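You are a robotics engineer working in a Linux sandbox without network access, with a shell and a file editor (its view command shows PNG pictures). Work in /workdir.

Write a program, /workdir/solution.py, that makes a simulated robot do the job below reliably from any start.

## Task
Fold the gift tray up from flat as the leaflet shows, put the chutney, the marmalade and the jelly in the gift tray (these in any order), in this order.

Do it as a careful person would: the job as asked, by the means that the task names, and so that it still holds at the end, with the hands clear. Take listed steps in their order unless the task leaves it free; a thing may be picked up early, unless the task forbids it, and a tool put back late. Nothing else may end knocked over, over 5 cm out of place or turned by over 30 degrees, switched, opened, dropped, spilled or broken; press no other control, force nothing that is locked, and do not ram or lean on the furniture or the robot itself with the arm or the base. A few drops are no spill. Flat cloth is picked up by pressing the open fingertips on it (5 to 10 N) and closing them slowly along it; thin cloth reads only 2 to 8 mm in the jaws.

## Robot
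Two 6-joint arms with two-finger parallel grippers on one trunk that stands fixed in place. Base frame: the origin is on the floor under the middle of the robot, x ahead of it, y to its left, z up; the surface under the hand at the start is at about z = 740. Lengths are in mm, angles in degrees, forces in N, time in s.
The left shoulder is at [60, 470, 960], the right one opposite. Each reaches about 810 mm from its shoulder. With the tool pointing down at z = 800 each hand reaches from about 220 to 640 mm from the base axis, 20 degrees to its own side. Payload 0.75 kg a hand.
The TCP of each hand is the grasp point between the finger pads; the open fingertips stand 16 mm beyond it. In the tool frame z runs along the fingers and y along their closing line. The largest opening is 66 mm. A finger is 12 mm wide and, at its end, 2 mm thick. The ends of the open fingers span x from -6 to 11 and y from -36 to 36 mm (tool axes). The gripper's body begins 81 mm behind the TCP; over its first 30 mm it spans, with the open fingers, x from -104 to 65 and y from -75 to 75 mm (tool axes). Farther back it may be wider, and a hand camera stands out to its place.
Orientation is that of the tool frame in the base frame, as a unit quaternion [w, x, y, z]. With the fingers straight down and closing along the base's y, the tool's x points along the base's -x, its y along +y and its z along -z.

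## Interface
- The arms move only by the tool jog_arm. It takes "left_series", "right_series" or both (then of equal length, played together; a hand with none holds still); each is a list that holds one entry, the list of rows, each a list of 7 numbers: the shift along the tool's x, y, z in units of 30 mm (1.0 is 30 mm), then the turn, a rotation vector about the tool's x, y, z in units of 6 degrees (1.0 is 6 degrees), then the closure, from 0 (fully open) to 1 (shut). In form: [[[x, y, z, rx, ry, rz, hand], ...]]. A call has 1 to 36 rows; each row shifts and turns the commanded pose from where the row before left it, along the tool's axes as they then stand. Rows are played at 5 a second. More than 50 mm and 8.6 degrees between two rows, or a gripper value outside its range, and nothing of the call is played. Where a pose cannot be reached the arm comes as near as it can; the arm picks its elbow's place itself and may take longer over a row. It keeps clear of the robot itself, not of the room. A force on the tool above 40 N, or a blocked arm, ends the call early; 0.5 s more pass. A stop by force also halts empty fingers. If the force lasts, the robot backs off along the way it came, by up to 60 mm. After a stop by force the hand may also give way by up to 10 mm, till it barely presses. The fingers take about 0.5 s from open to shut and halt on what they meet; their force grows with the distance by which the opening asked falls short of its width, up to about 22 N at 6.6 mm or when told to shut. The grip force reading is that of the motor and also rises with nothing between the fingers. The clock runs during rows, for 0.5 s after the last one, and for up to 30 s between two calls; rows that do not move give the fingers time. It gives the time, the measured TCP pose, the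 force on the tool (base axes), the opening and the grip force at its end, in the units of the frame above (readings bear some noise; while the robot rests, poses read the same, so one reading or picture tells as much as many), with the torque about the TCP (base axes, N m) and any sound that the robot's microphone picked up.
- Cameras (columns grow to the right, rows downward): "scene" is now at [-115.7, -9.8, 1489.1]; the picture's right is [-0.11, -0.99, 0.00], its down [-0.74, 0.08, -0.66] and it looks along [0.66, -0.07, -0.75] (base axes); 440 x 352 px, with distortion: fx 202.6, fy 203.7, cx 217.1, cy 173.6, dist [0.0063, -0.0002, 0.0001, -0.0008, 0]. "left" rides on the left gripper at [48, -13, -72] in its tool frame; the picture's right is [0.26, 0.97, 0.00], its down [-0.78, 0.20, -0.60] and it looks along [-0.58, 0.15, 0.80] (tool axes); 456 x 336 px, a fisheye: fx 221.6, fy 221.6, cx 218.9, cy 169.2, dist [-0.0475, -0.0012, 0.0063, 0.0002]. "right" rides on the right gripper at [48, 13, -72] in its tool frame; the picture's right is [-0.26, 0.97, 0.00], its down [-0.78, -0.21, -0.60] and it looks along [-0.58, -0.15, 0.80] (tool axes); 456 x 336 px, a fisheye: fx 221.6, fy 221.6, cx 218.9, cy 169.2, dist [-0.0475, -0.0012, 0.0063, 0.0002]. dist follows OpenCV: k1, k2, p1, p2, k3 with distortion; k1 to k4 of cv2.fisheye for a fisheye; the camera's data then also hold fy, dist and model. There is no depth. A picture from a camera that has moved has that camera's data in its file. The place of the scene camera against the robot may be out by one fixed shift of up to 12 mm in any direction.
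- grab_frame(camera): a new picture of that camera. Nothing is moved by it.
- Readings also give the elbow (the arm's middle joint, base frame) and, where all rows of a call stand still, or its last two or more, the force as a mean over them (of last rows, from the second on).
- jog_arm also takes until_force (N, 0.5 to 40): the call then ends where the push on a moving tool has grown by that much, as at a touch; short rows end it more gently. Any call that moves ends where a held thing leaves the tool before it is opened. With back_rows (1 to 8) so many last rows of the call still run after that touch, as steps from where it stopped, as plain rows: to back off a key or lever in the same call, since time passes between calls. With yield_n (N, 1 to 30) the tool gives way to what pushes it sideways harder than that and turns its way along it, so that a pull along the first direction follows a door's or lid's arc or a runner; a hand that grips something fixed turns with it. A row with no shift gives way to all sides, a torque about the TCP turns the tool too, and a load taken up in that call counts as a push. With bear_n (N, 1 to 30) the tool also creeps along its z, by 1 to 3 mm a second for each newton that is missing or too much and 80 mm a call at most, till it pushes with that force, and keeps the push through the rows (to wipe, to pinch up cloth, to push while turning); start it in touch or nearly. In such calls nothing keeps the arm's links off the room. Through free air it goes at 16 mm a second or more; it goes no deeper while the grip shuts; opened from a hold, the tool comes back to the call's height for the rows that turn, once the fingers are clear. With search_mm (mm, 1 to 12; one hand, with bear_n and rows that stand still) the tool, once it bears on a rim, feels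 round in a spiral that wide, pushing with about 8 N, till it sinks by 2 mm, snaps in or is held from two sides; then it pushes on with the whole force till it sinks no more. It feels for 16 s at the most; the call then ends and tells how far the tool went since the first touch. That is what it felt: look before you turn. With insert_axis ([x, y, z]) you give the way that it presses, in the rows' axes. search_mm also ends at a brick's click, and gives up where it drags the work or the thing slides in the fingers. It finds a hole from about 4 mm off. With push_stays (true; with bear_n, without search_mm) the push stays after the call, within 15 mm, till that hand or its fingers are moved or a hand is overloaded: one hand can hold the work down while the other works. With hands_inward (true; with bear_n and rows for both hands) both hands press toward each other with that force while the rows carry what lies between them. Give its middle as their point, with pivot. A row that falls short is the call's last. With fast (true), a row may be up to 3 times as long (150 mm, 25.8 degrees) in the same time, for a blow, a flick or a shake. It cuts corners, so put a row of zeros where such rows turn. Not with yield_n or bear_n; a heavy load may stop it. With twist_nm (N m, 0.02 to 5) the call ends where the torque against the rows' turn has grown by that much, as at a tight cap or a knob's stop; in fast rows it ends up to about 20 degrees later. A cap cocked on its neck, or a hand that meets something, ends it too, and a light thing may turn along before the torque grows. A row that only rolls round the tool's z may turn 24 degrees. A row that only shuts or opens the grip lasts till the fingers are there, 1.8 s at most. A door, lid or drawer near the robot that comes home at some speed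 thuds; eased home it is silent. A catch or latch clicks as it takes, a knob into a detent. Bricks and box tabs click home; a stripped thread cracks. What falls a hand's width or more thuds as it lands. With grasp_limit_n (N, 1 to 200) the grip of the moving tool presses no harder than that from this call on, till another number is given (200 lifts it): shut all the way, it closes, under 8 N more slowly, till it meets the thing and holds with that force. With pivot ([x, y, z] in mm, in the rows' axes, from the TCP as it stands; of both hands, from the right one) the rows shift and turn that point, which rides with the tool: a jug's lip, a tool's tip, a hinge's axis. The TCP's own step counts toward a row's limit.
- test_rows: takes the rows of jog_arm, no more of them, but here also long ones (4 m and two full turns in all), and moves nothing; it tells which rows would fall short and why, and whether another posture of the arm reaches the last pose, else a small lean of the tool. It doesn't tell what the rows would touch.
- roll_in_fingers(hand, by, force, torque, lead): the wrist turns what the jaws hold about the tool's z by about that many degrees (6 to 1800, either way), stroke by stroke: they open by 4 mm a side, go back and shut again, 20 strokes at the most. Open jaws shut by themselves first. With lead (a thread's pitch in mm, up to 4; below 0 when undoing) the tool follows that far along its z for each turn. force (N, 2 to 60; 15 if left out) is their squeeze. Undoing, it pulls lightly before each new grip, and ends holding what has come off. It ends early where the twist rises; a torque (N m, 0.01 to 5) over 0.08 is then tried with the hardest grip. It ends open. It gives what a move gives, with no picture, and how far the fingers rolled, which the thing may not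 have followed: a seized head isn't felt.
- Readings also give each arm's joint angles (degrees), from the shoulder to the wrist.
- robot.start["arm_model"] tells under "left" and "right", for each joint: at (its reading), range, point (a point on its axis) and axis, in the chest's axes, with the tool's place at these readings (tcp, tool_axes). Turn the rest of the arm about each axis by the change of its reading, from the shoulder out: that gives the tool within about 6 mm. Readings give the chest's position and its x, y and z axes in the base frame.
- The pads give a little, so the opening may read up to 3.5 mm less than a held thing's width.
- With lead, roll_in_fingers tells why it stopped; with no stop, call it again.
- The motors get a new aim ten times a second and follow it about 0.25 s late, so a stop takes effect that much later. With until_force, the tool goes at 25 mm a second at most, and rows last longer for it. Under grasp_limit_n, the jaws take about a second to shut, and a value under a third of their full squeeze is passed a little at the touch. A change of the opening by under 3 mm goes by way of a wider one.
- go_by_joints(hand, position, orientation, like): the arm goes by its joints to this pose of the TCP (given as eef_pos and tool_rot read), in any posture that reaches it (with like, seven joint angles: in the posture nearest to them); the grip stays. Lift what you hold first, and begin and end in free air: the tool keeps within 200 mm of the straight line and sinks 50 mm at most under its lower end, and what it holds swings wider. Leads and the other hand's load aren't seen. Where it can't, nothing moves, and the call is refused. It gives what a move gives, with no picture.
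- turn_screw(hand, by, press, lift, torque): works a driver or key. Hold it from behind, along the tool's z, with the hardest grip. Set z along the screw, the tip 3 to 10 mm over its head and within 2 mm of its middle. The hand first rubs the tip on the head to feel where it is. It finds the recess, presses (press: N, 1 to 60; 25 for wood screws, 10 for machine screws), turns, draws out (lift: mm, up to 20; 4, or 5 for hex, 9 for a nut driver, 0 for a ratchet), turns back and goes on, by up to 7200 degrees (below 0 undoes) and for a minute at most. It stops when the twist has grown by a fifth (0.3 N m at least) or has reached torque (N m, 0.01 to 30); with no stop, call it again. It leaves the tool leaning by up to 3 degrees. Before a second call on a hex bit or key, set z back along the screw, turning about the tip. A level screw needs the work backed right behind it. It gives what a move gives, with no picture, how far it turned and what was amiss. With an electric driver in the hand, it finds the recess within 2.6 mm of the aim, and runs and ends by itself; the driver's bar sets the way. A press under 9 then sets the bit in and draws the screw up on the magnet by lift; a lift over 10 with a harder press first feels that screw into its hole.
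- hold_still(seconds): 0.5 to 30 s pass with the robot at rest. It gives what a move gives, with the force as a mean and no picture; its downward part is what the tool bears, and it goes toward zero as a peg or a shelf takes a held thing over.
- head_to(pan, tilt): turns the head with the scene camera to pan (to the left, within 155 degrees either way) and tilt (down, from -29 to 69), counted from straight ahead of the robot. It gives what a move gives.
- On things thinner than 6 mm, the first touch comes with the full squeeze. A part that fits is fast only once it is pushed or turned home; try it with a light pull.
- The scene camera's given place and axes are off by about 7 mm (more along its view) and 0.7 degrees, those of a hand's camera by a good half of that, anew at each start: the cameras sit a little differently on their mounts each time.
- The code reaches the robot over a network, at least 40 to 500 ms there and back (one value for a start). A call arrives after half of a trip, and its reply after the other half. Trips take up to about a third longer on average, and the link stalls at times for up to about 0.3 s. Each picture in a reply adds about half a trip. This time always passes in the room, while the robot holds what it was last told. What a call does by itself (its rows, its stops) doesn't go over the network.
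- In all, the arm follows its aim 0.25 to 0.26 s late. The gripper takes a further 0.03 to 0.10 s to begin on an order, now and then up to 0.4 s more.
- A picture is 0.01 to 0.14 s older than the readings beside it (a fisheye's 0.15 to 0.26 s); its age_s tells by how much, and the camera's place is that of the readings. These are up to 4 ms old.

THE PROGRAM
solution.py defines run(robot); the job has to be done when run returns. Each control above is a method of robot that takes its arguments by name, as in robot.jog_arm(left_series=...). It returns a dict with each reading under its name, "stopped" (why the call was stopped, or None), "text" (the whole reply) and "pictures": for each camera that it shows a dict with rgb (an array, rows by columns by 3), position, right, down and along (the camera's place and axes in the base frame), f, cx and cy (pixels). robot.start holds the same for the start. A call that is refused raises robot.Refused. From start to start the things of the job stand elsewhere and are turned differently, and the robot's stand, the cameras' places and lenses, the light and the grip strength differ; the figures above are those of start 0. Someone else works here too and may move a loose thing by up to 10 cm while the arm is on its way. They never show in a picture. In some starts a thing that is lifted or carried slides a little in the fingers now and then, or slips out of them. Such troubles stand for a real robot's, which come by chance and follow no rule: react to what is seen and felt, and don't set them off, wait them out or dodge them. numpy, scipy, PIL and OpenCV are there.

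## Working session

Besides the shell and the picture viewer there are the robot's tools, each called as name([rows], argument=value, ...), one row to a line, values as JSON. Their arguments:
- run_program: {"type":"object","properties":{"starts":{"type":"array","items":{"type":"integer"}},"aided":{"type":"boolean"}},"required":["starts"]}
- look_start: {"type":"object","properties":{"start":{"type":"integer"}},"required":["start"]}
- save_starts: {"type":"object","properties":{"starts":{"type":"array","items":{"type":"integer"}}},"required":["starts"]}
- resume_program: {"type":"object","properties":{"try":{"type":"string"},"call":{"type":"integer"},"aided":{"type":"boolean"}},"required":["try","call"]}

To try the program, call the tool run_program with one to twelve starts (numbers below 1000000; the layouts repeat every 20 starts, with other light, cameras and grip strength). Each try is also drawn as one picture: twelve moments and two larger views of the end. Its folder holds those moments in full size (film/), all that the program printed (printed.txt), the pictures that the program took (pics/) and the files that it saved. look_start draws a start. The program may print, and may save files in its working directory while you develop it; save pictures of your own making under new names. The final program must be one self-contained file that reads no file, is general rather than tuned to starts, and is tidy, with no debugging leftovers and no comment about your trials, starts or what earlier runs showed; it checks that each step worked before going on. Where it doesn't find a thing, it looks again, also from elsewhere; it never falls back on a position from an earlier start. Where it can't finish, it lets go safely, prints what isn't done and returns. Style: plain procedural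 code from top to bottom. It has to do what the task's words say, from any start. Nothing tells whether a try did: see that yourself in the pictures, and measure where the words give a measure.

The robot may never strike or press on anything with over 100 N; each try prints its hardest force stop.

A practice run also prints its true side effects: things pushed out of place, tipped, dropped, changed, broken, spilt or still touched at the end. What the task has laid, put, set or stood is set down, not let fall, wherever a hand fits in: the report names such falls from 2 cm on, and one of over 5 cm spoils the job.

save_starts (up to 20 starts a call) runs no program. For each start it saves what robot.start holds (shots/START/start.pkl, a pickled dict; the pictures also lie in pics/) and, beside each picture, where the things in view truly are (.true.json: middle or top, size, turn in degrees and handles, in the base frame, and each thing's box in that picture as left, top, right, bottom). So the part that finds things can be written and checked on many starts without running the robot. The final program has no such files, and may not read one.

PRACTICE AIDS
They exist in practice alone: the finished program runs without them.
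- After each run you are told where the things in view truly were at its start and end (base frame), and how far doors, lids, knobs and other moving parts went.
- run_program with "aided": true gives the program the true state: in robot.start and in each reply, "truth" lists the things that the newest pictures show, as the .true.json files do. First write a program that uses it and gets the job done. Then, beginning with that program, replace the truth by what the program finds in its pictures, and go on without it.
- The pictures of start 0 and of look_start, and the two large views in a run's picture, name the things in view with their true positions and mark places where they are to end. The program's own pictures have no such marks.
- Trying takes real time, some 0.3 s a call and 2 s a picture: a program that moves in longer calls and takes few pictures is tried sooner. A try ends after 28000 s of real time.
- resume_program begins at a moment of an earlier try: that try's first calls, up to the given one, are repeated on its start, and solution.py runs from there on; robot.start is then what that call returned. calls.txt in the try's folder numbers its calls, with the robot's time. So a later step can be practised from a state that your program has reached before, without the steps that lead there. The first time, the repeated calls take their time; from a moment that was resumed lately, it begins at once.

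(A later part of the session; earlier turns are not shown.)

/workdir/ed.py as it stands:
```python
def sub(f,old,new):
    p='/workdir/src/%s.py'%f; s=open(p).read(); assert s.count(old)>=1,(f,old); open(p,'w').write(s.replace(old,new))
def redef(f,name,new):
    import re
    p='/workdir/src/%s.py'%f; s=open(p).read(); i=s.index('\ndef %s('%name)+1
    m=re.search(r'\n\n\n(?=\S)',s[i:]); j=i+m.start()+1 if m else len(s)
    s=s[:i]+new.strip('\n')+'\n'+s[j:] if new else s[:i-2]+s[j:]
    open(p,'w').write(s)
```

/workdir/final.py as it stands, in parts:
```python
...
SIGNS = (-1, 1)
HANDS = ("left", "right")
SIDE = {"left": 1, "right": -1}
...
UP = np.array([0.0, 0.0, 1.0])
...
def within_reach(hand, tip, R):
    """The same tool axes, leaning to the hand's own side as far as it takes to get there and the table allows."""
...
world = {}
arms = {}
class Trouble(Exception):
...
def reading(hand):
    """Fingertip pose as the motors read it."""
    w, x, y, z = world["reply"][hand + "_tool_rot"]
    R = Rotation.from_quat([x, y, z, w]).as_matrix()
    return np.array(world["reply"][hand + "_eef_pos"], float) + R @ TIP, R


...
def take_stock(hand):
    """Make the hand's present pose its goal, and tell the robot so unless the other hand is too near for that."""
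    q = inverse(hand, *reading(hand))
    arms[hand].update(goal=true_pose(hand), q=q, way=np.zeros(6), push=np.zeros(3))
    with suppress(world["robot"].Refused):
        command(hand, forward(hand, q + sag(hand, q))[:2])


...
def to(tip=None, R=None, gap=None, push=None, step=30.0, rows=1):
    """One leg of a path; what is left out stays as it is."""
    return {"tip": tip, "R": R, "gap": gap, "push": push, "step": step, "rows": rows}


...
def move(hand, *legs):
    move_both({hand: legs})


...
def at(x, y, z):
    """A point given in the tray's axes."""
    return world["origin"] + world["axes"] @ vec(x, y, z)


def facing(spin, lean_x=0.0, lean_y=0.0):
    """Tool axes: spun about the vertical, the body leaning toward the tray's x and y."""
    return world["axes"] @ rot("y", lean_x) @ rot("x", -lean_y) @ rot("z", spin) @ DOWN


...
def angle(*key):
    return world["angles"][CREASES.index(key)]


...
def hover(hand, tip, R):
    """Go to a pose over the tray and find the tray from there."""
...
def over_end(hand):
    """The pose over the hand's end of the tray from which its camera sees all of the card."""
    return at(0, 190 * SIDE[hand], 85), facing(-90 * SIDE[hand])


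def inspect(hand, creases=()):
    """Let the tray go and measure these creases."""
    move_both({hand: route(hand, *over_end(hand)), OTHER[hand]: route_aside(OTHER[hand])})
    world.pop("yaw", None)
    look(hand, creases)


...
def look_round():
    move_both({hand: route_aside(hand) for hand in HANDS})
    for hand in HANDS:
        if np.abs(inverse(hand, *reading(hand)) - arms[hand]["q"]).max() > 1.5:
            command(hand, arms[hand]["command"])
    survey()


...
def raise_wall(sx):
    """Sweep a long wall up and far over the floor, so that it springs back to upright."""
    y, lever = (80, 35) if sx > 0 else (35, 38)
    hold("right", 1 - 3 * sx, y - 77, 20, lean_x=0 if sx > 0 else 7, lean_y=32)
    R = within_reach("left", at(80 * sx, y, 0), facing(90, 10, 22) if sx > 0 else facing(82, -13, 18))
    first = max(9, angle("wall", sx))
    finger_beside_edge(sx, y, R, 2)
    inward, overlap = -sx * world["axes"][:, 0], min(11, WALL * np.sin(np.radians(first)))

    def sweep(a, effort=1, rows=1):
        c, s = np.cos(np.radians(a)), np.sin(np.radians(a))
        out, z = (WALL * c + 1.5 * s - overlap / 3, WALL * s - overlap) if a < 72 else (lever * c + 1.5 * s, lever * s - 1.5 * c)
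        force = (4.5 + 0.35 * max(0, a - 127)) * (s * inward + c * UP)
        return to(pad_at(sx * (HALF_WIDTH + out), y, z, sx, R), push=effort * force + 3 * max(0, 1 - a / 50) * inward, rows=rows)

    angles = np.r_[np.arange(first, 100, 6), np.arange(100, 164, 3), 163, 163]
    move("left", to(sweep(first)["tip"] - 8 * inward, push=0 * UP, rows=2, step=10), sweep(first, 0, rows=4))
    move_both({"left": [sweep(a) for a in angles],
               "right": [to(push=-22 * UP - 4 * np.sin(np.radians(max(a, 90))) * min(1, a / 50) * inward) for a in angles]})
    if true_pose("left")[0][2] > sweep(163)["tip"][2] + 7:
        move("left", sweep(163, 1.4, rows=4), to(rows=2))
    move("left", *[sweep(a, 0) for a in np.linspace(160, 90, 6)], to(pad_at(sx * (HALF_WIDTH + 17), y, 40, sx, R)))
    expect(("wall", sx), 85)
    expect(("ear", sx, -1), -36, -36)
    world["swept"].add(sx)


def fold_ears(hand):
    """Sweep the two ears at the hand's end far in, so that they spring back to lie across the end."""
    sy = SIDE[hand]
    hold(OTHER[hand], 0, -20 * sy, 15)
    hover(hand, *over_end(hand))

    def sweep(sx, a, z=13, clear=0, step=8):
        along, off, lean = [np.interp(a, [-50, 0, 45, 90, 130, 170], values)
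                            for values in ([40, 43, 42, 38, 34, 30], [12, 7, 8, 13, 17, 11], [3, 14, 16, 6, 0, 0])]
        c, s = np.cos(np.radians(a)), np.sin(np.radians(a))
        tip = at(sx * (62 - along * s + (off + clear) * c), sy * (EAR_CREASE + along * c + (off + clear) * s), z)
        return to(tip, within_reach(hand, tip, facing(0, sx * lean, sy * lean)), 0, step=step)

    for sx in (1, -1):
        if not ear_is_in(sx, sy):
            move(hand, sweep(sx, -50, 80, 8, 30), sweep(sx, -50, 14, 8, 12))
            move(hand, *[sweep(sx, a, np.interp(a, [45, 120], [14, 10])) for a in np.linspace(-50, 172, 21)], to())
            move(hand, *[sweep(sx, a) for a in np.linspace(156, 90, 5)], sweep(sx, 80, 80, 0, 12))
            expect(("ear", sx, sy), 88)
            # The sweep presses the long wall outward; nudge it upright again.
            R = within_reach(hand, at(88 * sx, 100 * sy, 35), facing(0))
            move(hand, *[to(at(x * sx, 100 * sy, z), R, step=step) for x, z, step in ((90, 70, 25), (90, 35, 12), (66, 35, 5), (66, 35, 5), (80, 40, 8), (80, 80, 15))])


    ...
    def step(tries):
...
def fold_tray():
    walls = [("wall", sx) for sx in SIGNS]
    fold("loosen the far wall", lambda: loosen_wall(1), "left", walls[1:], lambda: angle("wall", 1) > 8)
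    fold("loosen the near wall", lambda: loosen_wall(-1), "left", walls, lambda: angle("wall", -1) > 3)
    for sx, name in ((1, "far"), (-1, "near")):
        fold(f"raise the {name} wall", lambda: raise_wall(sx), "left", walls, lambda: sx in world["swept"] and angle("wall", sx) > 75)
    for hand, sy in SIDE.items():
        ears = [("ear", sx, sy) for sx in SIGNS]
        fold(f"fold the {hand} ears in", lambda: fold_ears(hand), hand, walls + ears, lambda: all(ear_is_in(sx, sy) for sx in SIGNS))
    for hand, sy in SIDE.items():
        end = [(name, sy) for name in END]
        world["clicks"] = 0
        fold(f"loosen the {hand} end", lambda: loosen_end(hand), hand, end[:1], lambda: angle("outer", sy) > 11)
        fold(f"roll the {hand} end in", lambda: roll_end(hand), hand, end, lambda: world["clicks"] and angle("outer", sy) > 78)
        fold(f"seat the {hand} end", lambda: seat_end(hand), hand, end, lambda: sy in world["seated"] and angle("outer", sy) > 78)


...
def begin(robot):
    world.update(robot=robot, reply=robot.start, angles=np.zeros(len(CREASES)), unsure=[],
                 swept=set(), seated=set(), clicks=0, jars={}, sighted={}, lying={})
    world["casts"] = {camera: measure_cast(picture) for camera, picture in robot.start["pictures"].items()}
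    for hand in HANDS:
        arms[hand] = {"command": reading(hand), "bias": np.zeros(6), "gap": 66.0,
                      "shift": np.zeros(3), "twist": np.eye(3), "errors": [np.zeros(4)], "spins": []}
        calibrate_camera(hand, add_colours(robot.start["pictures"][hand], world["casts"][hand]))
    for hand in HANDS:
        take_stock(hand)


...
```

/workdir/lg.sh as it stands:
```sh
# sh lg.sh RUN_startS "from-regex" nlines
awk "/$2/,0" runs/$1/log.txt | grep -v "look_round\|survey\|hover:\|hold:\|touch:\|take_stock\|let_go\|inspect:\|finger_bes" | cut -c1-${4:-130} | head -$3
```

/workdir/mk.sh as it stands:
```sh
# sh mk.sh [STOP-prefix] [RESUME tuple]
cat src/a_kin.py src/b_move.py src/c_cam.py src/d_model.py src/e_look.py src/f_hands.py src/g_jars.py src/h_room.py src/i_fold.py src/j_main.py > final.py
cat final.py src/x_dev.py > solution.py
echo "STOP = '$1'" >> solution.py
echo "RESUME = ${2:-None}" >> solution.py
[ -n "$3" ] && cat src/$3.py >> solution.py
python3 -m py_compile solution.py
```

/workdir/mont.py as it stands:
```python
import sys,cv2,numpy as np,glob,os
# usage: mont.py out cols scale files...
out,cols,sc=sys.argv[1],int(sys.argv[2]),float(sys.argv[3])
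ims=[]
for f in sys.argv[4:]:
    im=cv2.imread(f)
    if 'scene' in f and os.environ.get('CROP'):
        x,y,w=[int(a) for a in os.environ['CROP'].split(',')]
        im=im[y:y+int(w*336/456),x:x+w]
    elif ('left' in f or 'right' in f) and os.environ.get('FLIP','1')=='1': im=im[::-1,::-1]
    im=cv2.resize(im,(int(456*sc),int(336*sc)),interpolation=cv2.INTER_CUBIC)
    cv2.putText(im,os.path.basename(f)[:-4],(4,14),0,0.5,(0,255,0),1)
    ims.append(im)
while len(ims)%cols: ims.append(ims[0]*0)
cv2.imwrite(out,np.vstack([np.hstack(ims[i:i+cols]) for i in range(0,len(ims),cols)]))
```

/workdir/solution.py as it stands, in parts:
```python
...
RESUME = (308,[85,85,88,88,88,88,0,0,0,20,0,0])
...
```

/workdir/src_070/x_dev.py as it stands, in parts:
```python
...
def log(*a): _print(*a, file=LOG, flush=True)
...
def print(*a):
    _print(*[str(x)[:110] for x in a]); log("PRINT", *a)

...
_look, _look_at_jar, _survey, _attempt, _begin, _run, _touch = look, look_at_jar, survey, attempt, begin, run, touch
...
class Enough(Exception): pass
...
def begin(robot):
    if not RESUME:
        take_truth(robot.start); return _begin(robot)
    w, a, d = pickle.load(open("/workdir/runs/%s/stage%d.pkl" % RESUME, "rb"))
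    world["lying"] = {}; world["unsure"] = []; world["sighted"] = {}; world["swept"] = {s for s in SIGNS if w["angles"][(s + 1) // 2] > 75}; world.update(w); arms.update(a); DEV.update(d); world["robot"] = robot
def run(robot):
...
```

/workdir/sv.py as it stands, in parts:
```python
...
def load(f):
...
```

```bash
cd /workdir; cat > t59.py <<'E'
import glob,re,pickle,os,numpy as np
for d in sorted(glob.glob('runs/0[4-6]*_start*')):
    if not os.path.exists(d+'/log.txt'): continue
    A={}; out=[]; cur=None; seq=[]; est=[]
    for l in open(d+'/log.txt'):
        if l.startswith('#') or l.startswith('  survey'):
            for n,v in re.findall(r'\b(N|F|nr|nl|fr|fl|Ro|Rr|Ri|Lo|Lr|Li)=(-?\d+)',l.split('|')[-1]): A[n]=int(v)
        if l.startswith('  look') and 'N=' in l and 'F=' in l: last=re.findall(r'[NF]=(-?\d+)\(',l)
        if l.startswith('=='):
            cur=l
            if 'N' in A and any(k in l for k in ('left ears','right ears','loosen the left','roll the left')): out.append('%d/%d(%s)'%(A['N'],A['F'],'/'.join(last)) if 'roll' not in l else '%d/%d'%(A['N'],A['F']))
            if 'roll the left' in l: low=min(A.get('N',0),A.get('F',0))
        elif cur and 'roll the left' in cur and 'roll_end' in l and A.get('Lr',0)>30:
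            s='%d/%d r%d i%d'%(A['N'],A['F'],A['Lr'],A['Li'])+'!'*l.count('click')
            if not seq or seq[-1]!=s: seq.append(s)
    if len(out)==4: print(d[5:8],d[14:],' '.join(out),'|',', '.join(seq[:5]))
E
python3 t59.py
```

```text
040 105 88/85(85/83) 88/85(87/83) 88/84(86/82) 88/84 | 88/87 r98 i56, 88/87 r70 i105, 88/87 r70 i109, 88/87 r81 i100!!, 88/87 r81 i100
040 106 85/84(82/83) 85/84(83/83) 85/85(83/83) 85/85 | 85/85 r98 i53, 85/85 r70 i109, 85/85 r71 i109, 85/85 r81 i100!!, 85/85 r81 i100
040 107 87/83(85/81) 86/83(85/82) 87/83(85/81) 87/83 | 87/87 r98 i50, 87/87 r98 i53, 87/84 r70 i108, 87/84 r82 i99!!, 87/84 r86 i95
040 110 87/80(85/78) 83/80(82/81) 87/80(85/78) 87/80 | 87/86 r98 i57, 87/83 r70 i109, 87/83 r80 i101!!, 87/83 r80 i101
040 112 88/84(86/82) 88/84(87/82) 88/84(87/83) 90/84 | 88/86 r98 i56, 88/84 r78 i101, 88/84 r80 i101, 88/84 r82 i99!!, 88/84 r82 i97
040 113 86/86(84/84) 86/86(85/84) 87/86(85/85) 87/86 | 87/86 r98 i56, 87/86 r70 i110, 87/86 r70 i108, 87/86 r80 i100!!, 87/86 r80 i100
040 123 86/83(83/81) 86/83(84/81) 86/83(85/81) 86/83 | 86/86 r98 i54, 86/83 r71 i103, 86/83 r69 i111, 86/83 r69 i83, 86/83 r69 i104
040 137 86/85(86/82) 86/85(87/83) 86/85(84/83) 86/85 | 86/85 r98 i53, 86/85 r70 i107, 86/85 r70 i109, 86/85 r80 i101!!, 86/85 r80 i99
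040 2 87/86(84/83) 87/86(85/84) 87/86(86/84) 87/86 | 87/86 r98 i55, 87/86 r74 i105, 87/86 r80 i101!!, 87/86 r80 i99
041 100 86/86(84/84) 86/86(85/85) 86/86(85/85) 86/86 | 86/86 r98 i56, 86/86 r70 i108, 86/86 r70 i111, 86/86 r80 i101!!, 86/86 r80 i99
041 101 89/87(87/85) 88/87(88/85) 89/86(87/84) 89/86 | 89/86 r99 i57, 89/86 r78 i101, 89/86 r80 i101!!, 89/86 r80 i98
041 111 87/86(85/84) 87/86(85/84) 87/80(84/78) 87/80 | 87/86 r98 i55, 87/86 r70 i108, 87/86 r70 i110, 87/86 r80 i100!!, 87/86 r80 i100
041 115 86/84(82/83) 85/84(84/83) 86/84(84/82) 86/84 | 86/87 r99 i53, 86/87 r70 i109, 86/87 r80 i100!!, 86/87 r80 i100
041 118 85/85(82/84) 85/85(83/84) 85/85(84/83) 85/85 | 85/87 r98 i57, 85/85 r70 i108, 85/85 r70 i110, 85/85 r81 i100!!, 85/85 r81 i100
041 119 88/80(86/78) 88/80(87/78) 89/80(87/78) 89/80 | 89/86 r98 i55, 89/83 r73 i98, 89/83 r71 i103, 89/83 r71 i107, 89/83 r71 i110
041 16 88/85(83/82) 88/85(86/82) 88/85(86/84) 88/85 | 88/88 r99 i53, 88/86 r70 i109, 88/86 r80 i100!!, 88/86 r80 i100
043 109 86/85(85/82) 86/85(85/82) 86/85(86/83) 86/85 | 86/88 r99 i55, 86/86 r78 i100, 86/86 r82 i99!!, 86/86 r82 i99
043 111 87/85(84/84) 86/85(85/84) 87/78(84/76) 87/78 | 87/84 r88 i63, 87/84 r70 i108, 87/84 r70 i110, 87/84 r80 i100!!, 87/84 r80 i100
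043 142 85/86(83/83) 85/86(84/84) 86/86(84/84) 86/86 | 86/86 r98 i50, 86/86 r70 i108, 86/86 r70 i110, 86/86 r80 i100!!, 86/86 r80 i100
043 143 86/86(83/84) 86/86(83/84) 86/86(85/85) 86/86 | 86/86 r99 i51, 86/86 r70 i108, 86/86 r80 i100!!, 86/86 r80 i100
043 144 86/85(83/83) 86/86(84/84) 86/81(85/79) 86/81 | 86/86 r98 i55, 86/86 r70 i104, 86/86 r70 i108, 86/86 r81 i100!!, 86/86 r81 i100
043 145 86/84(84/81) 86/84(84/82) 86/84(84/81) 86/84 | 86/86 r99 i53, 86/86 r70 i108, 86/86 r80 i101!!, 86/86 r80 i101
043 146 86/86(85/83) 86/86(85/83) 86/86(84/84) 86/86 | 86/86 r98 i55, 86/86 r70 i107, 86/86 r70 i110, 86/86 r80 i100!!, 86/86 r80 i100
043 147 86/84(84/83) 85/84(84/82) 86/84(84/82) 86/84 | 86/87 r98 i53, 86/85 r72 i108, 86/85 r80 i100!!, 86/85 r80 i100
043 148 85/85(82/83) 85/85(83/84) 85/83(83/81) 85/83 | 86/86 r98 i53, 86/86 r70 i109, 86/86 r71 i109, 86/86 r82 i99!!, 86/86 r82 i99
043 150 85/85(83/83) 85/86(83/84) 85/83(83/81) 85/83 | 85/86 r98 i55, 85/86 r70 i108, 85/86 r81 i100!!, 85/86 r81 i100
043 154 87/87(85/85) 87/87(87/87) 87/87(86/85) 87/87 | 87/87 r98 i57, 87/87 r77 i102, 87/87 r79 i100, 87/87 r84 i97!!, 87/87 r84 i97
044 156 86/86(83/84) 86/86(84/84) 86/85(84/84) 86/85 | 86/85 r98 i55, 86/85 r70 i108, 86/85 r70 i110, 86/85 r80 i100!!, 86/85 r80 i100
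044 160 87/81(85/80) 87/81(86/80) 87/81(85/80) 87/81 | 87/86 r98 i55, 87/83 r73 i107, 87/83 r80 i101!!, 87/83 r80 i101
044 161 86/86(84/84) 86/86(84/84) 86/83(85/81) 86/83 | 86/86 r98 i56, 86/86 r76 i103, 86/86 r82 i98!!, 86/86 r82 i98
044 162 87/86(84/83) 87/86(84/83) 87/86(85/83) 87/86 | 87/86 r98 i56, 87/86 r70 i106, 87/86 r70 i110, 87/86 r83 i98!!, 87/86 r83 i98
044 166 85/85(84/81) 85/85(84/82) 85/85(82/83) 85/85 | 85/88 r98 i56, 85/86 r70 i109, 85/86 r81 i100!!, 85/86 r81 i100
044 172 87/84(86/82) 87/84(86/84) 87/82(85/81) 87/82 | 87/87 r98 i57, 87/87 r70 i108, 87/87 r70 i110, 87/87 r82 i99!!, 87/87 r82 i99
044 173 85/84(82/83) 85/84(82/83) 85/84(83/83) 85/84 | 86/87 r98 i52, 86/87 r70 i108, 86/87 r70 i110, 86/85 r81 i99!!, 86/85 r81 i99
044 174 88/88(86/84) 87/88(86/85) 86/88(85/86) 88/88 | 88/88 r98 i55, 88/88 r70 i108, 88/88 r70 i110, 88/88 r82 i98!!, 88/88 r82 i98
044 175 86/87(85/85) 86/87(86/85) 86/87(84/86) 86/87 | 86/87 r98 i55, 86/87 r70 i109, 86/87 r80 i100!!, 86/87 r80 i100
044 177 84/85(81/83) 83/85(82/83) 84/86(82/84) 84/86 | 86/86 r98 i53, 85/86 r70 i108, 85/86 r70 i110, 85/86 r80 i100!!, 85/86 r80 i99
044 178 86/86(84/84) 86/86(85/85) 87/86(86/85) 87/86 | 87/86 r98 i56, 87/86 r71 i108, 87/86 r77 i102, 87/86 r78 i102, 87/86 r78 i101!!
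044 179 86/81(83/79) 86/82(85/79) 86/82(85/80) 86/82 | 86/86 r98 i55, 86/83 r70 i109, 86/83 r80 i101!!, 86/83 r80 i101
048 180 84/85(83/83) 84/85(83/84) 85/86(84/84) 85/86 | 86/86 r98 i55, 86/86 r80 i86, 85/86 r58 i47, 85/86 r83 i72, 85/86 r77 i102
048 181 84/86(81/84) 84/86(82/84) 84/83(81/81) 84/83 | 86/86 r98 i49, 86/86 r70 i108, 86/86 r70 i110, 86/86 r80 i101!!, 86/86 r80 i101
048 182 86/85(84/82) 86/85(85/83) 86/85(85/84) 86/85 | 86/85 r98 i54, 86/85 r70 i108, 86/85 r70 i110, 86/85 r80 i101!!, 86/85 r80 i101
048 183 86/88(84/85) 86/88(85/86) 86/88(85/87) 86/88 | 86/88 r98 i50, 86/88 r71 i110, 86/88 r80 i100!!, 86/88 r80 i100
048 184 86/86(85/84) 86/86(85/84) 87/80(85/79) 87/80 | 87/86 r98 i48, 87/86 r70 i109, 87/86 r70 i110, 87/86 r81 i99!!, 87/86 r81 i99
048 185 86/85(84/83) 86/85(84/83) 86/85(84/83) 86/85 | 86/85 r98 i58, 86/85 r70 i109, 86/85 r71 i109, 86/85 r81 i99!!, 86/85 r81 i99
048 186 86/86(84/84) 86/86(84/84) 86/86(84/84) 86/86 | 86/86 r99 i49, 86/86 r70 i108, 86/86 r70 i110, 86/86 r80 i100!!, 86/86 r80 i100
048 187 86/86(84/83) 85/86(84/83) 86/84(84/82) 86/84 | 86/87 r99 i49, 86/87 r70 i106, 86/87 r70 i110, 86/87 r80 i100!!, 86/87 r80 i99
048 188 86/86(84/84) 86/86(84/84) 86/83(83/81) 86/83 | 86/87 r98 i52, 86/87 r70 i105, 86/87 r70 i107, 86/87 r70 i110, 86/87 r80 i100!!
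048 189 87/86(85/84) 87/86(87/83) 88/84(87/83) 89/84 | 88/89 r99 i49, 88/89 r71 i102, 88/89 r71 i110, 88/89 r82 i99!!, 88/89 r82 i98
048 190 86/82(83/79) 86/82(84/79) 86/81(84/79) 86/81 | 86/86 r98 i52, 86/83 r70 i109, 86/83 r70 i110, 86/83 r80 i100!!, 86/83 r80 i100
048 191 87/86(85/84) 86/86(85/85) 87/81(85/79) 87/81 | 87/86 r98 i52, 87/86 r74 i104, 87/86 r76 i103, 87/86 r78 i103, 87/86 r83 i98!!
058 156 86/86(83/84) 86/86(84/84) 86/83(84/81) 86/83 | 86/86 r98 i54, 86/86 r70 i109, 86/86 r70 i110, 86/86 r81 i100!!, 86/86 r81 i98
058 216 88/86(85/85) 88/86(86/85) 88/86(86/84) 88/86 | 88/89 r99 i52, 88/89 r75 i104, 88/89 r78 i101, 88/89 r79 i100, 88/89 r82 i100!!
058 236 81/86(77/85) 81/87(80/86) 81/81(79/80) 81/81 | 83/83 r80 i72, 83/83 r68 i111, 83/83 r73 i107, 83/83 r73 i105, 83/83 r73 i108
059 187 86/85(84/83) 86/85(85/83) 86/82(85/81) 87/82 | 87/87 r98 i52, 87/87 r70 i109, 87/87 r80 i100!!, 87/87 r80 i100
059 220 85/85(83/83) 85/85(84/84) 86/85(84/84) 86/85 | 86/85 r99 i50, 86/85 r70 i106, 86/85 r70 i110, 86/85 r83 i98!!, 86/85 r83 i98
059 221 85/85(82/83) 85/85(83/84) 85/83(83/82) 86/83 | 86/86 r97 i50, 86/86 r70 i108, 86/86 r70 i107, 86/86 r70 i110, 86/86 r80 i100!!
059 224 88/84(86/82) 88/84(87/82) 88/80(86/79) 88/80 | 88/86 r98 i51, 88/85 r70 i106, 88/85 r70 i110, 88/85 r80 i100!!, 88/85 r80 i100
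059 236 88/86(86/85) 88/86(88/84) 88/83(87/82) 88/83 | 88/87 r99 i53, 88/87 r70 i109, 88/87 r70 i110, 88/87 r80 i100!!, 88/87 r80 i100
059 253 86/86(83/84) 86/86(84/85) 86/86(85/85) 87/86 | 87/86 r98 i54, 87/86 r70 i108, 87/86 r70 i110, 87/86 r82 i99!!, 87/86 r82 i99
059 256 86/84(83/81) 86/84(84/81) 86/84(84/83) 86/84 | 86/86 r98 i51, 86/86 r70 i104, 86/86 r70 i110, 86/86 r81 i100!!, 86/86 r81 i100
059 259 87/86(85/84) 87/86(86/84) 88/86(87/83) 86/86 | 86/88 r99 i52, 86/88 r70 i108, 86/88 r71 i108, 86/88 r81 i100!!, 86/88 r81 i100
059 276 86/85(83/83) 86/85(84/83) 86/84(85/83) 86/84 | 86/87 r99 i49, 86/86 r70 i108, 86/86 r80 i100!!, 86/86 r80 i100
067 187 88/84(87/82) 88/84(87/82) 88/79(87/77) 88/79 | 88/86 r98 i58, 88/86 r70 i108, 88/86 r80 i100!!, 88/86 r80 i100
067 225 87/85(86/82) 87/85(87/82) 88/85(86/82) 88/85 | 88/85 r98 i56, 88/85 r73 i107, 88/85 r81 i100!!, 88/85 r81 i98
068 216 88/88(85/86) 85/87(83/87) 88/86(86/84) 88/86 | 88/89 r99 i51, 88/89 r70 i108, 88/89 r70 i111, 88/89 r82 i98!!, 88/89 r82 i98
```

```bash
cd /workdir; for r in 044_start160 044_start179 048_start190 048_start186; do echo $r; sh lg.sh $r "== raise the far" 14 150 | sed '/== raise the near/,$d'; done; P=runs/070_start310/pics; python3 mont.py v/a.png 3 0.9 $P/189_left.png $P/192_left.png $P/203_left.png; sed -n 156,169p runs/070_start310/calls.txt | tr '\n' ';'
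```

```text
044_start160
== raise the far wall call 97 t=234
  look 24 r 57 0.98 err[-2  6  0] dz3.3 tw [0.6 2.6] 
  touch r 1.5
  look 25 l 123 0.94 err[-1  2  0] dz1.7 tw [ 0.5 -1.2] 
  look 26 l 88 0.97 err[-1  4  0] dz1.9 tw [ 0.6 -1.2] 
  touch l 5.9
#111 raise_wall:16 l[66 79 8] e[-1 -1 0] w66 | F=24 
#112 raise_wall:17 l[-1 81 29] e[5 2 12] w66 r[-2 8 2] e[-1 1 -1] w0 | F=142 fr=-14 fl=-14 Ro=0 Lo=0 @[406 -3 -1] 
#113 raise_wall:17 l[-2 81 28] e[4 1 11] w66 r[-2 7 2] e[-1 1 -1] w0 | F=145 fr=-24 fl=-24 
#114 raise_wall:19 l[44 83 49] e[1 3 3] w66 | F=81 fr=-8 fl=-8 
  look 27 l 159 0.82 err[0 2 0] dz2.8 tw [ 0.2 -1. ] N=13(15) F=79(81) fr=-35(-8) fl=-36(-8)
044_start179
== raise the far wall call 59 t=149
  look 16 r 104 0.99 err[-2  1 -1] dz4.1 tw [1.5 2.1] 
  touch r 1.2
  look 17 l 119 0.98 err[-5  4 -1] dz0.7 tw [-1.4 -0.3] 
  look 18 l 90 0.96 err[-4  3 -1] dz1.0 tw [-1.5 -0.4] 
  touch l 0.9
#73 raise_wall:16 l[65 76 12] e[-1 -4 2] w66 | F=26 
#74 raise_wall:17 l[-3 77 30] e[3 -3 13] w66 r[-1 1 3] e[-1 1 0] w0 | F=142 fr=-14 fl=-14 
#75 raise_wall:17 l[-5 77 29] e[2 -3 11] w66 r[-1 1 3] e[-1 1 0] w0 | F=145 fr=-24 fl=-24 
#76 raise_wall:19 l[43 79 48] e[0 -1 2] w66 | F=142 fr=-19 fl=-19 
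  look 19 l 171 0.80 err[-4  2 -1] dz2.1 tw [-1.1 -0. ] N=13(15) F=79(81) fr=-35(-10) fl=-36(-10)
048_start190
== raise the far wall call 145 t=328
  look 37 r 103 1.00 err[-3  2  0] dz0.8 tw [0.8 0.9] 
  touch r -0.8
  look 38 l 130 0.99 err[ 1 -1  2] dz0.6 tw [0.8 2.3] 
  look 39 l 109 0.96 err[1 0 2] dz1.4 tw [0.6 2.3] 
  touch l 4.5
#159 raise_wall:16 l[68 81 6] e[2 -1 -1] w66 | 
#160 raise_wall:17 l[8 81 26] e[15 -1 10] w66 r[-7 5 3] e[-1 0 0] w0 | F=131 Lo=0 
#161 raise_wall:17 l[8 81 26] e[15 -1 9] w66 r[-7 5 3] e[-1 0 0] w0 | 
#162 raise_wall:19 l[46 81 44] e[3 -1 -1] w66 | F=74 
  look 40 l 137 0.77 err[-4 -2 -1] dz0.8 tw [1.3 2.2] N=14(14) F=73(74) fr=-35(-0) fl=-36(-0)
PRINT raise the far wall: not done yet
  look 42 l 119 0.73 err[-4 -2 -1] dz1.0 tw [1.4 2.2] N=11(14) F=72(74) fr=-35(-0) fl=-36(-0)
  look 43 r 86 0.91 err[-4  2 -1] dz1.8 tw [0.7 0.8] fr=-35(-0) fl=-36(-0)
048_start186
== raise the far wall call 97 t=220
  look 24 r 105 0.96 err[-6 -2  1] dz4.5 tw [0.7 2. ] 
  touch r 0.7
  look 25 l 131 0.99 err[-3 -3  1] dz4.3 tw [-2.   3.4] 
  look 26 l 106 0.95 err[-3 -4  1] dz4.5 tw [-2.2  3.3] 
  touch l 1.3
#111 raise_wall:16 l[66 77 12] e[0 -3 4] w66 | F=21 
#112 raise_wall:17 l[-8 79 28] e[-1 -1 10] w66 r[-4 8 3] e[-1 2 0] w0 | F=150 fr=-40 fl=-40 Lo=0 
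#113 raise_wall:17 l[-11 79 22] e[-4 -1 5] w66 r[-4 8 3] e[-1 2 0] w0 | F=160 fr=-76 fl=-76 
#114 raise_wall:19 l[48 80 50] e[5 0 4] w66 | F=86 fr=-37 fl=-37 
  look 27 l 199 0.94 err[ 0 -4  0] dz2.7 tw [-1.9  2.9] N=19(18) F=83(86)
156 356.1 s grab_frame;157 358.4 s jog_arm;158 358.5 s grab_frame;159 361.1 s jog_arm;160 362.1 s jog_arm;161 364.0 s jog_arm;162 371.9 s jog_arm;163 373.0 s jog_arm;164 374.8 s jog_arm;165 377.1 s jog_arm;166 385.0 s jog_arm;167 387.3 s jog_arm;168 387.4 s grab_frame;169 393.6 s jog_arm;
```

View /workdir/v/a.png

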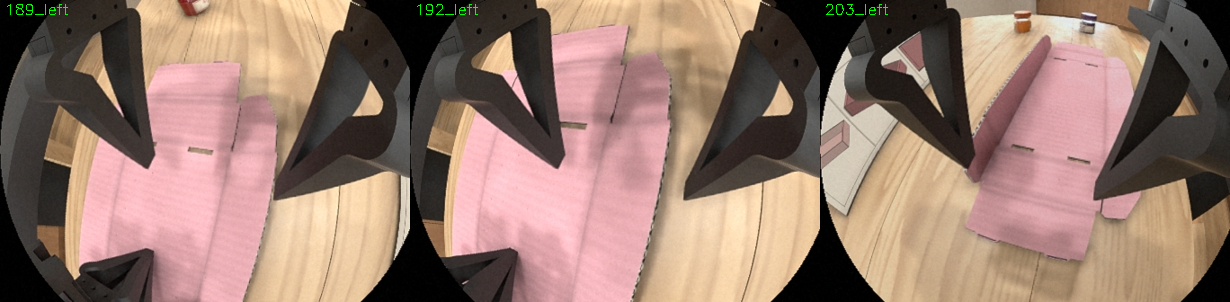

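```bash
cd /workdir; cat > e.py <<'E'
from ed import *
sub('i_fold','''            # The sweep presses the long wall outward; nudge it upright again.
            R = within_reach(hand, at(88 * sx, 100 * sy, 35), facing(0))
            move(hand, *[to(at(x * sx, 100 * sy, z), R, step=step) for x, z, step in ((90, 70, 25), (90, 35, 12), (66, 35, 5), (66, 35, 5), (80, 40, 8), (80, 80, 15))])
''','''            nudge_wall(hand, sx)
''')
sub('i_fold','''def fold_ears(hand):''','''def nudge_wall(hand, sx):
    """Push a long wall upright again after the sweep of an ear has pressed it outward."""
    y = 100 * SIDE[hand]
    R = within_reach(hand, at(88 * sx, y, 35), facing(0, 0, 8 * SIDE[hand]))
    move(hand, to(at(90 * sx, y, 90), R, 0, step=25), to(at(90 * sx, y, 35), step=12), to(at(66 * sx, y, 35), step=5),
         to(push=-1.5 * sx * world["axes"][:, 0], rows=2), to(), to(at(80 * sx, y, 40), push=0 * UP, step=8), to(at(80 * sx, y, 90), step=15))


def fold_ears(hand):''')
sub('i_fold','''    hover(hand, *over_end(hand))
    inward = -sy * world["axes"][:, 1]
''','''    hover(hand, *over_end(hand))
    for sx in SIGNS:
        # The ear of a leaning wall stands too high for the rim to fold over it.
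        if angle("wall", sx) < 82:
            nudge_wall(hand, sx)
            hover(hand, *over_end(hand))
    inward = -sy * world["axes"][:, 1]
''')
sub('i_fold','''world["swept"].add(sx)''','''world["sweeps"][sx] += 1


def wall_is_up(sx):
    """A wall that leans outward is swept again; a little more lean is put up with after each sweep."""
    return world["sweeps"][sx] and angle("wall", sx) > max(75, 82.5 - 2 * world["sweeps"][sx])''')
sub('j_main','''lambda: sx in world["swept"] and angle("wall", sx) > 75)''','''lambda: wall_is_up(sx))''')
sub('j_main','''swept=set(),''','''sweeps=dict.fromkeys(SIGNS, 0),''')
sub('x_dev','''world["swept"] = {s for s in SIGNS if w["angles"][(s + 1) // 2] > 75}''','''world["sweeps"] = {s: 9 * (w["angles"][(s + 1) // 2] > 75) for s in SIGNS}''')
E
python3 e.py
cat > src/y8.py <<'E'


def begin(robot):
    global STOP
    start, angles, STOP = RESUME[min(RESUME, key=lambda t: abs(t - robot.start["clock"]))]
    class Fake:
        Refused = robot.Refused
        def go_by_joints(self, **k): raise self.Refused()
    Fake.start = pickle.load(open("/workdir/shots/%d/start.pkl" % start, "rb"))
    _begin(Fake())
    world.update(robot=robot, reply=robot.start)
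    for hand in HANDS:
        arms[hand]["command"] = reading(hand); take_stock(hand)
    world["angles"][:] = angles
    world["sweeps"] = {s: 9 * (angle("wall", s) > 75) for s in SIGNS}
    for hand in ("left", "right", "right"):
        look_round(); hover(hand, *over_end(hand))
    inspect("left", [("wall", -1), ("wall", 1), ("outer", 1)][:2 + (angles[9] > 0)])

_attempt0 = _attempt
def _attempt(what, step):
    def limited(tries):
        if tries >= 3: raise Enough()
        return step(tries)
    _attempt0(what, limited)
E
grep -E "^(234|271) " runs/070_start308/calls.txt; grep -E "^(148|236) " runs/070_start310/calls.txt
```

```text
234 647.4 s jog_arm
271 738.7 s jog_arm
148 339.4 s jog_arm
236 610.4 s jog_arm
```

```bash
cd /workdir; cat > rs.sh <<'E'
sh mk.sh "" '{647:(308,[85,85,88,88,88,88,0,0,0,20,0,0],"seat the left"),739:(308,[85,85,88,88,88,88,0,0,0,50,54,45],"seat the left"),339:(310,[14,14,0,0,0,0,0,0,0,0,0,0],"raise the near"),610:(310,[85,85,88,88,88,88,0,0,0,20,0,0],"seat the left")}' y8
E
sh rs.sh; grep -n "sweeps\|swept\|nudge_wall" final.py
```

```text
1039:            swept = [spot + along * level[:, 0] for along in (-140, -70, 70, 140)]
1040:            room = [apart(part, other) - 60 for part in swept for other in others(name)]
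1041:            room += [min(wall_distance(part) - 30, 520 - part[0]) for part in swept]
1352:    world["sweeps"][sx] += 1
1356:    """A wall that leans outward is swept again; a little more lean is put up with after each sweep."""
1357:    return world["sweeps"][sx] and angle("wall", sx) > max(75, 82.5 - 2 * world["sweeps"][sx])
1360:def nudge_wall(hand, sx):
1387:            nudge_wall(hand, sx)
1418:            nudge_wall(hand, sx)
1541:                 sweeps=dict.fromkeys(SIGNS, 0), seated=set(), clicks=0, jars={}, sighted={}, lying={})
```

resume_program(try="070_start308", call=234, aided=true)

```text
start 308: the program ran to its end; ended at 770 s after 42 calls; force stops 0; side effects: none; picture: runs/073_start308/film.png
truly, at the start (base frame, mm): gift tray middle [487.0, -43.0, 741.0], turned 97.0 degrees; chutney middle [372.0, 349.0, 771.0], turned 8.0 degrees; gift tray inside top [483.0, -44.0, 743.0], turned 97.0 degrees; marmalade middle [537.0, -311.0, 771.0], turned 26.0 degrees; jelly middle [322.0, -186.0, 771.0], turned -89.0 degrees; gift tray right back ear middle [390.0, 89.0, 741.0], turned to -0.0 degrees (shut 90.0, open 0.0); gift tray right outer wall middle [469.0, 99.0, 741.0], turned to 0.0 degrees (shut 90.0, open 0.0); gift tray right wall top middle [466.0, 125.0, 741.0], turned to -0.0 degrees (shut 90.0, open 0.0); gift tray left back ear middle [425.0, -195.0, 741.0], turned to 0.0 degrees (shut 90.0, open 0.0); gift tray right inner wall middle [463.0, 150.0, 741.0], turned to -0.0 degrees (shut 90.0, open 0.0); gift tray back wall middle [406.0, -53.0, 741.0], turned to -0.0 degrees (shut 90.0, open 0.0); gift tray left outer wall middle [505.0, -186.0, 741.0], turned to 0.0 degrees (shut 90.0, open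 0.0); gift tray left wall top middle [508.0, -212.0, 741.0], turned to -0.0 degrees (shut 90.0, open 0.0); gift tray left inner wall middle [511.0, -237.0, 741.0], turned to -0.0 degrees (shut 90.0, open 0.0); gift tray right front ear middle [549.0, 108.0, 741.0], turned to 0.0 degrees (shut 90.0, open 0.0); gift tray left front ear middle [584.0, -175.0, 741.0], turned to -0.0 degrees (shut 90.0, open 0.0)
truly, at the end (base frame, mm): gift tray middle [389.0, 0.0, 741.0], turned 88.0 degrees; chutney middle [372.0, 349.0, 771.0], turned 8.0 degrees; gift tray inside top [385.0, 0.0, 743.0], turned 88.0 degrees; marmalade middle [537.0, -311.0, 771.0], turned 26.0 degrees; jelly middle [349.0, -328.0, 771.0], turned -109.0 degrees; gift tray right wall top middle [392.0, 118.0, 787.0], turned to 80.2 degrees (shut 90.0, open 0.0); gift tray right outer wall middle [393.0, 121.0, 764.0], turned to 89.4 degrees (shut 90.0, open 0.0); gift tray right inner wall middle [392.0, 114.0, 766.0], turned to 98.8 degrees (shut 90.0, open 0.0); gift tray front wall middle [449.0, -2.0, 764.0], turned to 86.4 degrees (shut 90.0, open 0.0); gift tray back wall middle [328.0, 2.0, 764.0], turned to 85.9 degrees (shut 90.0, open 0.0); gift tray left front ear middle [420.0, -118.0, 764.0], turned to 91.2 degrees (shut 90.0, open 0.0); gift tray left back ear middle [349.0, -119.0, 765.0], turned to 82.6 degrees (shut 90.0, open 0.0); gift tray left outer wall middle [384.0, -143.0, 742.0], turned to 0.9 degrees (shut 90.0, open 0.0); gift tray left inner wall middle [382.0, -194.0, 743.0], turned to -0.0 degrees (shut 90.0, open 0.0); gift tray left wall top middle [383.0, -169.0, 742.0], turned to -0.1 degrees (shut 90.0, open 0.0); leaflet middle [747.0, -7.0, 873.0], turned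 -93.0 degrees
truly, parts that move: gift tray right back ear turns from 90 (shut) to 0 (open) degrees: -0 at the start, -0 to 90.1 on the way, 89.5 at the end; gift tray right outer wall turns from 90 (shut) to 0 (open) degrees: 0 at the start, 0 to 90.6 on the way, 89.4 at the end; gift tray right wall top turns from 90 (shut) to 0 (open) degrees: -0 at the start, -0 to 98.1 on the way, 80.2 at the end; gift tray left back ear turns from 90 (shut) to 0 (open) degrees: 0 at the start, 0 to 82.8 on the way, 82.6 at the end; gift tray right inner wall turns from 90 (shut) to 0 (open) degrees: -0 at the start, -0 to 101.7 on the way, 98.8 at the end; gift tray back wall turns from 90 (shut) to 0 (open) degrees: -0 at the start, -0 to 86.2 on the way, 85.9 at the end; gift tray left outer wall turns from 90 (shut) to 0 (open) degrees: 0 at the start, 0 to 1.1 on the way, 0.9 at the end; gift tray left wall top turns from 90 (shut) to 0 (open) degrees: -0 at the start, -0.1 to -0 on the way, -0.1 at the end
```

resume_program(try="070_start310", call=148, aided=true)

```text
start 310: the program ran to its end; ended at 503 s after 66 calls; force stops 0; side effects: none; picture: runs/074_start310/film.png
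truly, at the start (base frame, mm): gift tray middle [427.0, -18.0, 741.0], turned -121.0 degrees; chutney middle [395.0, 347.0, 771.0], turned 119.0 degrees; gift tray inside top [431.0, -20.0, 743.0], turned -121.0 degrees; marmalade middle [583.0, -239.0, 771.0], turned 40.0 degrees; jelly middle [357.0, -342.0, 771.0], turned 119.0 degrees; gift tray right back ear middle [421.0, -181.0, 741.0], turned to -0.0 degrees (shut 90.0, open 0.0); gift tray right inner wall middle [326.0, -184.0, 741.0], turned to -0.0 degrees (shut 90.0, open 0.0); gift tray right wall top middle [339.0, -162.0, 741.0], turned to -0.0 degrees (shut 90.0, open 0.0); gift tray right outer wall middle [353.0, -140.0, 741.0], turned to 0.0 degrees (shut 90.0, open 0.0); gift tray front wall middle [358.0, 25.0, 741.0], turned to -0.0 degrees (shut 90.0, open 0.0); gift tray left front ear middle [434.0, 146.0, 741.0], turned to -0.0 degrees (shut 90.0, open 0.0); gift tray back wall middle [497.0, -60.0, 741.0], turned to -0.0 degrees (shut 90.0, open 0.0); gift tray right front ear middle [284.0, -98.0, 741.0], turned to 0.0 degrees (shut 90.0, open 0.0); gift tray left outer wall middle [502.0, 105.0, 741.0], turned to 0.0 degrees (shut 90.0, open 0.0); gift tray left wall top middle [516.0, 127.0, 741.0], turned to -0.0 degrees (shut 90.0, open 0.0); gift tray left inner wall middle [529.0, 149.0, 741.0], turned to -0.0 degrees (shut 90.0, open 0.0)
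truly, at the end (base frame, mm): gift tray middle [396.0, 1.0, 741.0], turned -94.0 degrees; chutney middle [395.0, 347.0, 771.0], turned 119.0 degrees; gift tray inside top [400.0, 1.0, 743.0], turned -94.0 degrees; marmalade middle [535.0, -288.0, 771.0], turned 33.0 degrees; jelly middle [357.0, -342.0, 771.0], turned 119.0 degrees; gift tray left inner wall middle [410.0, 195.0, 742.0], turned to 0.0 degrees (shut 90.0, open 0.0); gift tray left wall top middle [408.0, 170.0, 742.0], turned to 0.1 degrees (shut 90.0, open 0.0); gift tray left outer wall middle [406.0, 144.0, 742.0], turned to 0.4 degrees (shut 90.0, open 0.0); gift tray left back ear middle [481.0, 134.0, 762.0], turned to -34.4 degrees (shut 90.0, open 0.0); gift tray left front ear middle [327.0, 150.0, 747.0], turned to 0.4 degrees (shut 90.0, open 0.0); gift tray back wall middle [456.0, -3.0, 764.0], turned to 85.7 degrees (shut 90.0, open 0.0); gift tray front wall middle [315.0, 7.0, 747.0], turned to 14.3 degrees (shut 90.0, open 0.0); gift tray right inner wall middle [382.0, -193.0, 742.0], turned to -0.0 degrees (shut 90.0, open 0.0); gift tray right back ear middle [461.0, -142.0, 762.0], turned to -34.4 degrees (shut 90.0, open 0.0); gift tray right outer wall middle [385.0, -142.0, 742.0], turned to 0.4 degrees (shut 90.0, open 0.0); leaflet middle [740.0, 58.0, 873.0], turned -89.0 degrees
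truly, parts that move: gift tray right back ear turns from 90 (shut) to 0 (open) degrees: -0 at the start, -46.4 to 0.2 on the way, -34.4 at the end; gift tray right inner wall turns from 90 (shut) to 0 (open) degrees: -0 at the start, -0 to -0 on the way, -0 at the end; gift tray right wall top turns from 90 (shut) to 0 (open) degrees: -0 at the start, -0 to -0 on the way, -0 at the end; gift tray right outer wall turns from 90 (shut) to 0 (open) degrees: 0 at the start, 0 to 2.4 on the way, 0.4 at the end; gift tray front wall turns from 90 (shut) to 0 (open) degrees: -0 at the start, -0 to 43.9 on the way, 14.3 at the end; gift tray left front ear turns from 90 (shut) to 0 (open) degrees: -0 at the start, -0 to 0.4 on the way, 0.4 at the end; gift tray back wall turns from 90 (shut) to 0 (open) degrees: -0 at the start, -0 to 149.2 on the way, 85.7 at the end; gift tray right front ear turns from 90 (shut) to 0 (open) degrees: 0 at the start, 0 to 0.1 on the way, 0.1 at the end
raise the far wall: not done yet
```

```bash
cd /workdir; for R in $(ls runs | tail -2); do echo $R; cut -c1-170 runs/$R/log.txt | sed -n '/^==/,$p' | grep -v "look_round\|hover\|take_stock\|let_go\|survey\|hold:\|touch:"; done
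```

```text
073_start308
== roll the left end in call 16 t=688
  look 9 r 94 0.99 err[ 0 -2  1] dz2.8 tw [ 1.4 -2.3] 
  touch r 1.4
  look 10 l 173 0.98 err[-2 -3  0] dz-0.7 tw [ 3.9 -1. ] 
#26 nudge_wall:4 l[82 101 90] e[2 1 0] w0 | F=86 
  look 11 l 151 0.98 err[-3 -4  0] dz-0.7 tw [ 3.7 -1.1] 
#29 roll_end:23 l[0 239 14] e[0 0 0] w20 | 
  touch l 1.2
#32 roll_end:34 l[2 145 83] e[2 35 68] w66 | nl=90 Lo=91 Lr=12 Li=8 
#33 roll_end:34 l[4 110 15] e[4 0 0] w28 | Lo=89 Lr=98 Li=52 
#34 roll_end:37 l[2 119 21] e[2 1 -5] w13 | Lr=77 Li=102 !! ['stopped in row 7 (left hand): the held thing left the tool; the commanded pose is now the measured one']
#35 roll_end:37 r[6 -8 3] e[0 -1 0] w0 | 
#36 roll_end:37 l[2 119 27] e[2 1 1] w10 | Lr=79 Li=100 
#37 roll_end:40 l[2 119 28] e[2 1 2] w9 | 
#38 roll_end:41 l[3 118 24] e[3 1 12] w9 | Lo=90 !! ['heard: click, click']
#39 roll_end:43 l[2 110 17] e[2 0 2] w28 | 
#40 roll_end:46 l[2 114 60] e[2 -1 0] w47 | 
#41 inspect:2 l[1 189 84] e[1 -1 -1] w65 r[-69 -431 222] e[-2 -1 2] w66 | 
  look 12 l 199 0.96 err[-3 -3  0] dz-0.5 tw [ 3.9 -1.2] Lo=90(89) Lr=90(80) Li=90(99)
== stop call 42
END t=769 N=86 F=86 nr=83 nl=90 fr=91 fl=90 Ro=1 Rr=-0 Ri=-0 Lo=89 Lr=80 Li=99
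074_start310
== raise the far wall call 16 t=378
  look 9 r 110 0.99 err[-1  3 -1] dz3.0 tw [0.6 1.2] 
  touch r 1.5
  look 10 l 129 0.97 err[ 1 -2  1] dz0.9 tw [1.3 2.4] 
#26 finger_beside_edge:3 l[81 79 23] e[1 -2 3] w66 | 
  look 11 l 108 0.98 err[0 1 0] dz1.7 tw [1.4 2.4] 
  touch l 4.7
#30 raise_wall:16 l[65 78 10] e[0 -3 1] w66 | F=25 
#31 raise_wall:17 l[5 79 31] e[12 -1 13] w66 r[-4 6 3] e[-1 0 0] w0 | F=129 @[396 2 -5] 
#32 raise_wall:17 l[5 79 31] e[12 -1 13] w66 r[-4 6 3] e[-1 0 0] w0 | 
#33 raise_wall:20 l[4 79 30] e[10 -1 12] w66 | F=132 
#34 raise_wall:21 l[44 81 47] e[1 0 1] w66 | F=76 
#35 inspect:2 l[5 178 105] e[5 -12 20] w66 r[-61 -441 222] e[-1 0 2] w66 | 
#36 inspect:2 l[1 190 86] e[1 0 1] w66 r[-62 -441 222] e[-1 0 2] w66 | 
  look 12 l 166 0.78 err[-4 -1 -2] dz1.3 tw [0.8 2.3] N=14(14) F=73(76) fr=-35(-1) fl=-36(-0)
PRINT raise the far wall: not done yet
#46 inspect:2 l[1 190 85] e[1 0 0] w66 r[-47 -437 220] e[3 0 0] w66 | 
  look 14 l 163 0.78 err[-5 -2 -2] dz1.4 tw [0.8 2.3] N=14(14) F=73(76) fr=-34(-1) fl=-36(-0)
  look 15 r 108 0.98 err[-1  2 -1] dz3.4 tw [0.7 1.3] fr=-34(-1) fl=-36(-0)
  touch r 1.8
  look 16 l 139 0.84 err[-6 -1 -1] dz2.5 tw [0.8 2.8] fr=-34(-1) fl=-36(-0)
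#56 finger_beside_edge:3 l[81 79 24] e[2 -1 3] w66 | 
  look 17 l 129 0.83 err[-2  0 -1] dz2.1 tw [0.9 2.6] fr=-34(-1) fl=-36(-0)
  touch l 5.1
#60 raise_wall:16 l[38 80 38] e[1 0 -1] w66 | 
#61 raise_wall:17 l[-3 76 31] e[4 -4 14] w66 r[-2 7 3] e[-2 0 0] w0 | F=142 fr=-14 fl=-14 
#62 raise_wall:20 l[-6 76 27] e[1 -3 9] w66 | F=149 fr=-34 fl=-34 
#63 raise_wall:21 l[45 81 47] e[2 1 1] w66 | fr=-46 fl=-46 
#64 inspect:2 l[6 176 104] e[6 -14 19] w66 r[-57 -437 222] e[0 0 2] w66 | F=86 fr=-34 fl=-34 
#65 inspect:2 l[1 190 85] e[1 0 0] w66 r[-57 -437 222] e[0 0 2] w66 | 
  look 18 l 192 0.94 err[-5 -2 -1] dz1.2 tw [0.7 2.2] N=15(14) F=84(86)
== stop call 66
END t=503 N=14 F=86 nr=0 nl=0 fr=-34 fl=-34 Ro=0 Rr=-0 Ri=-0 Lo=0 Lr=0 Li=0
```

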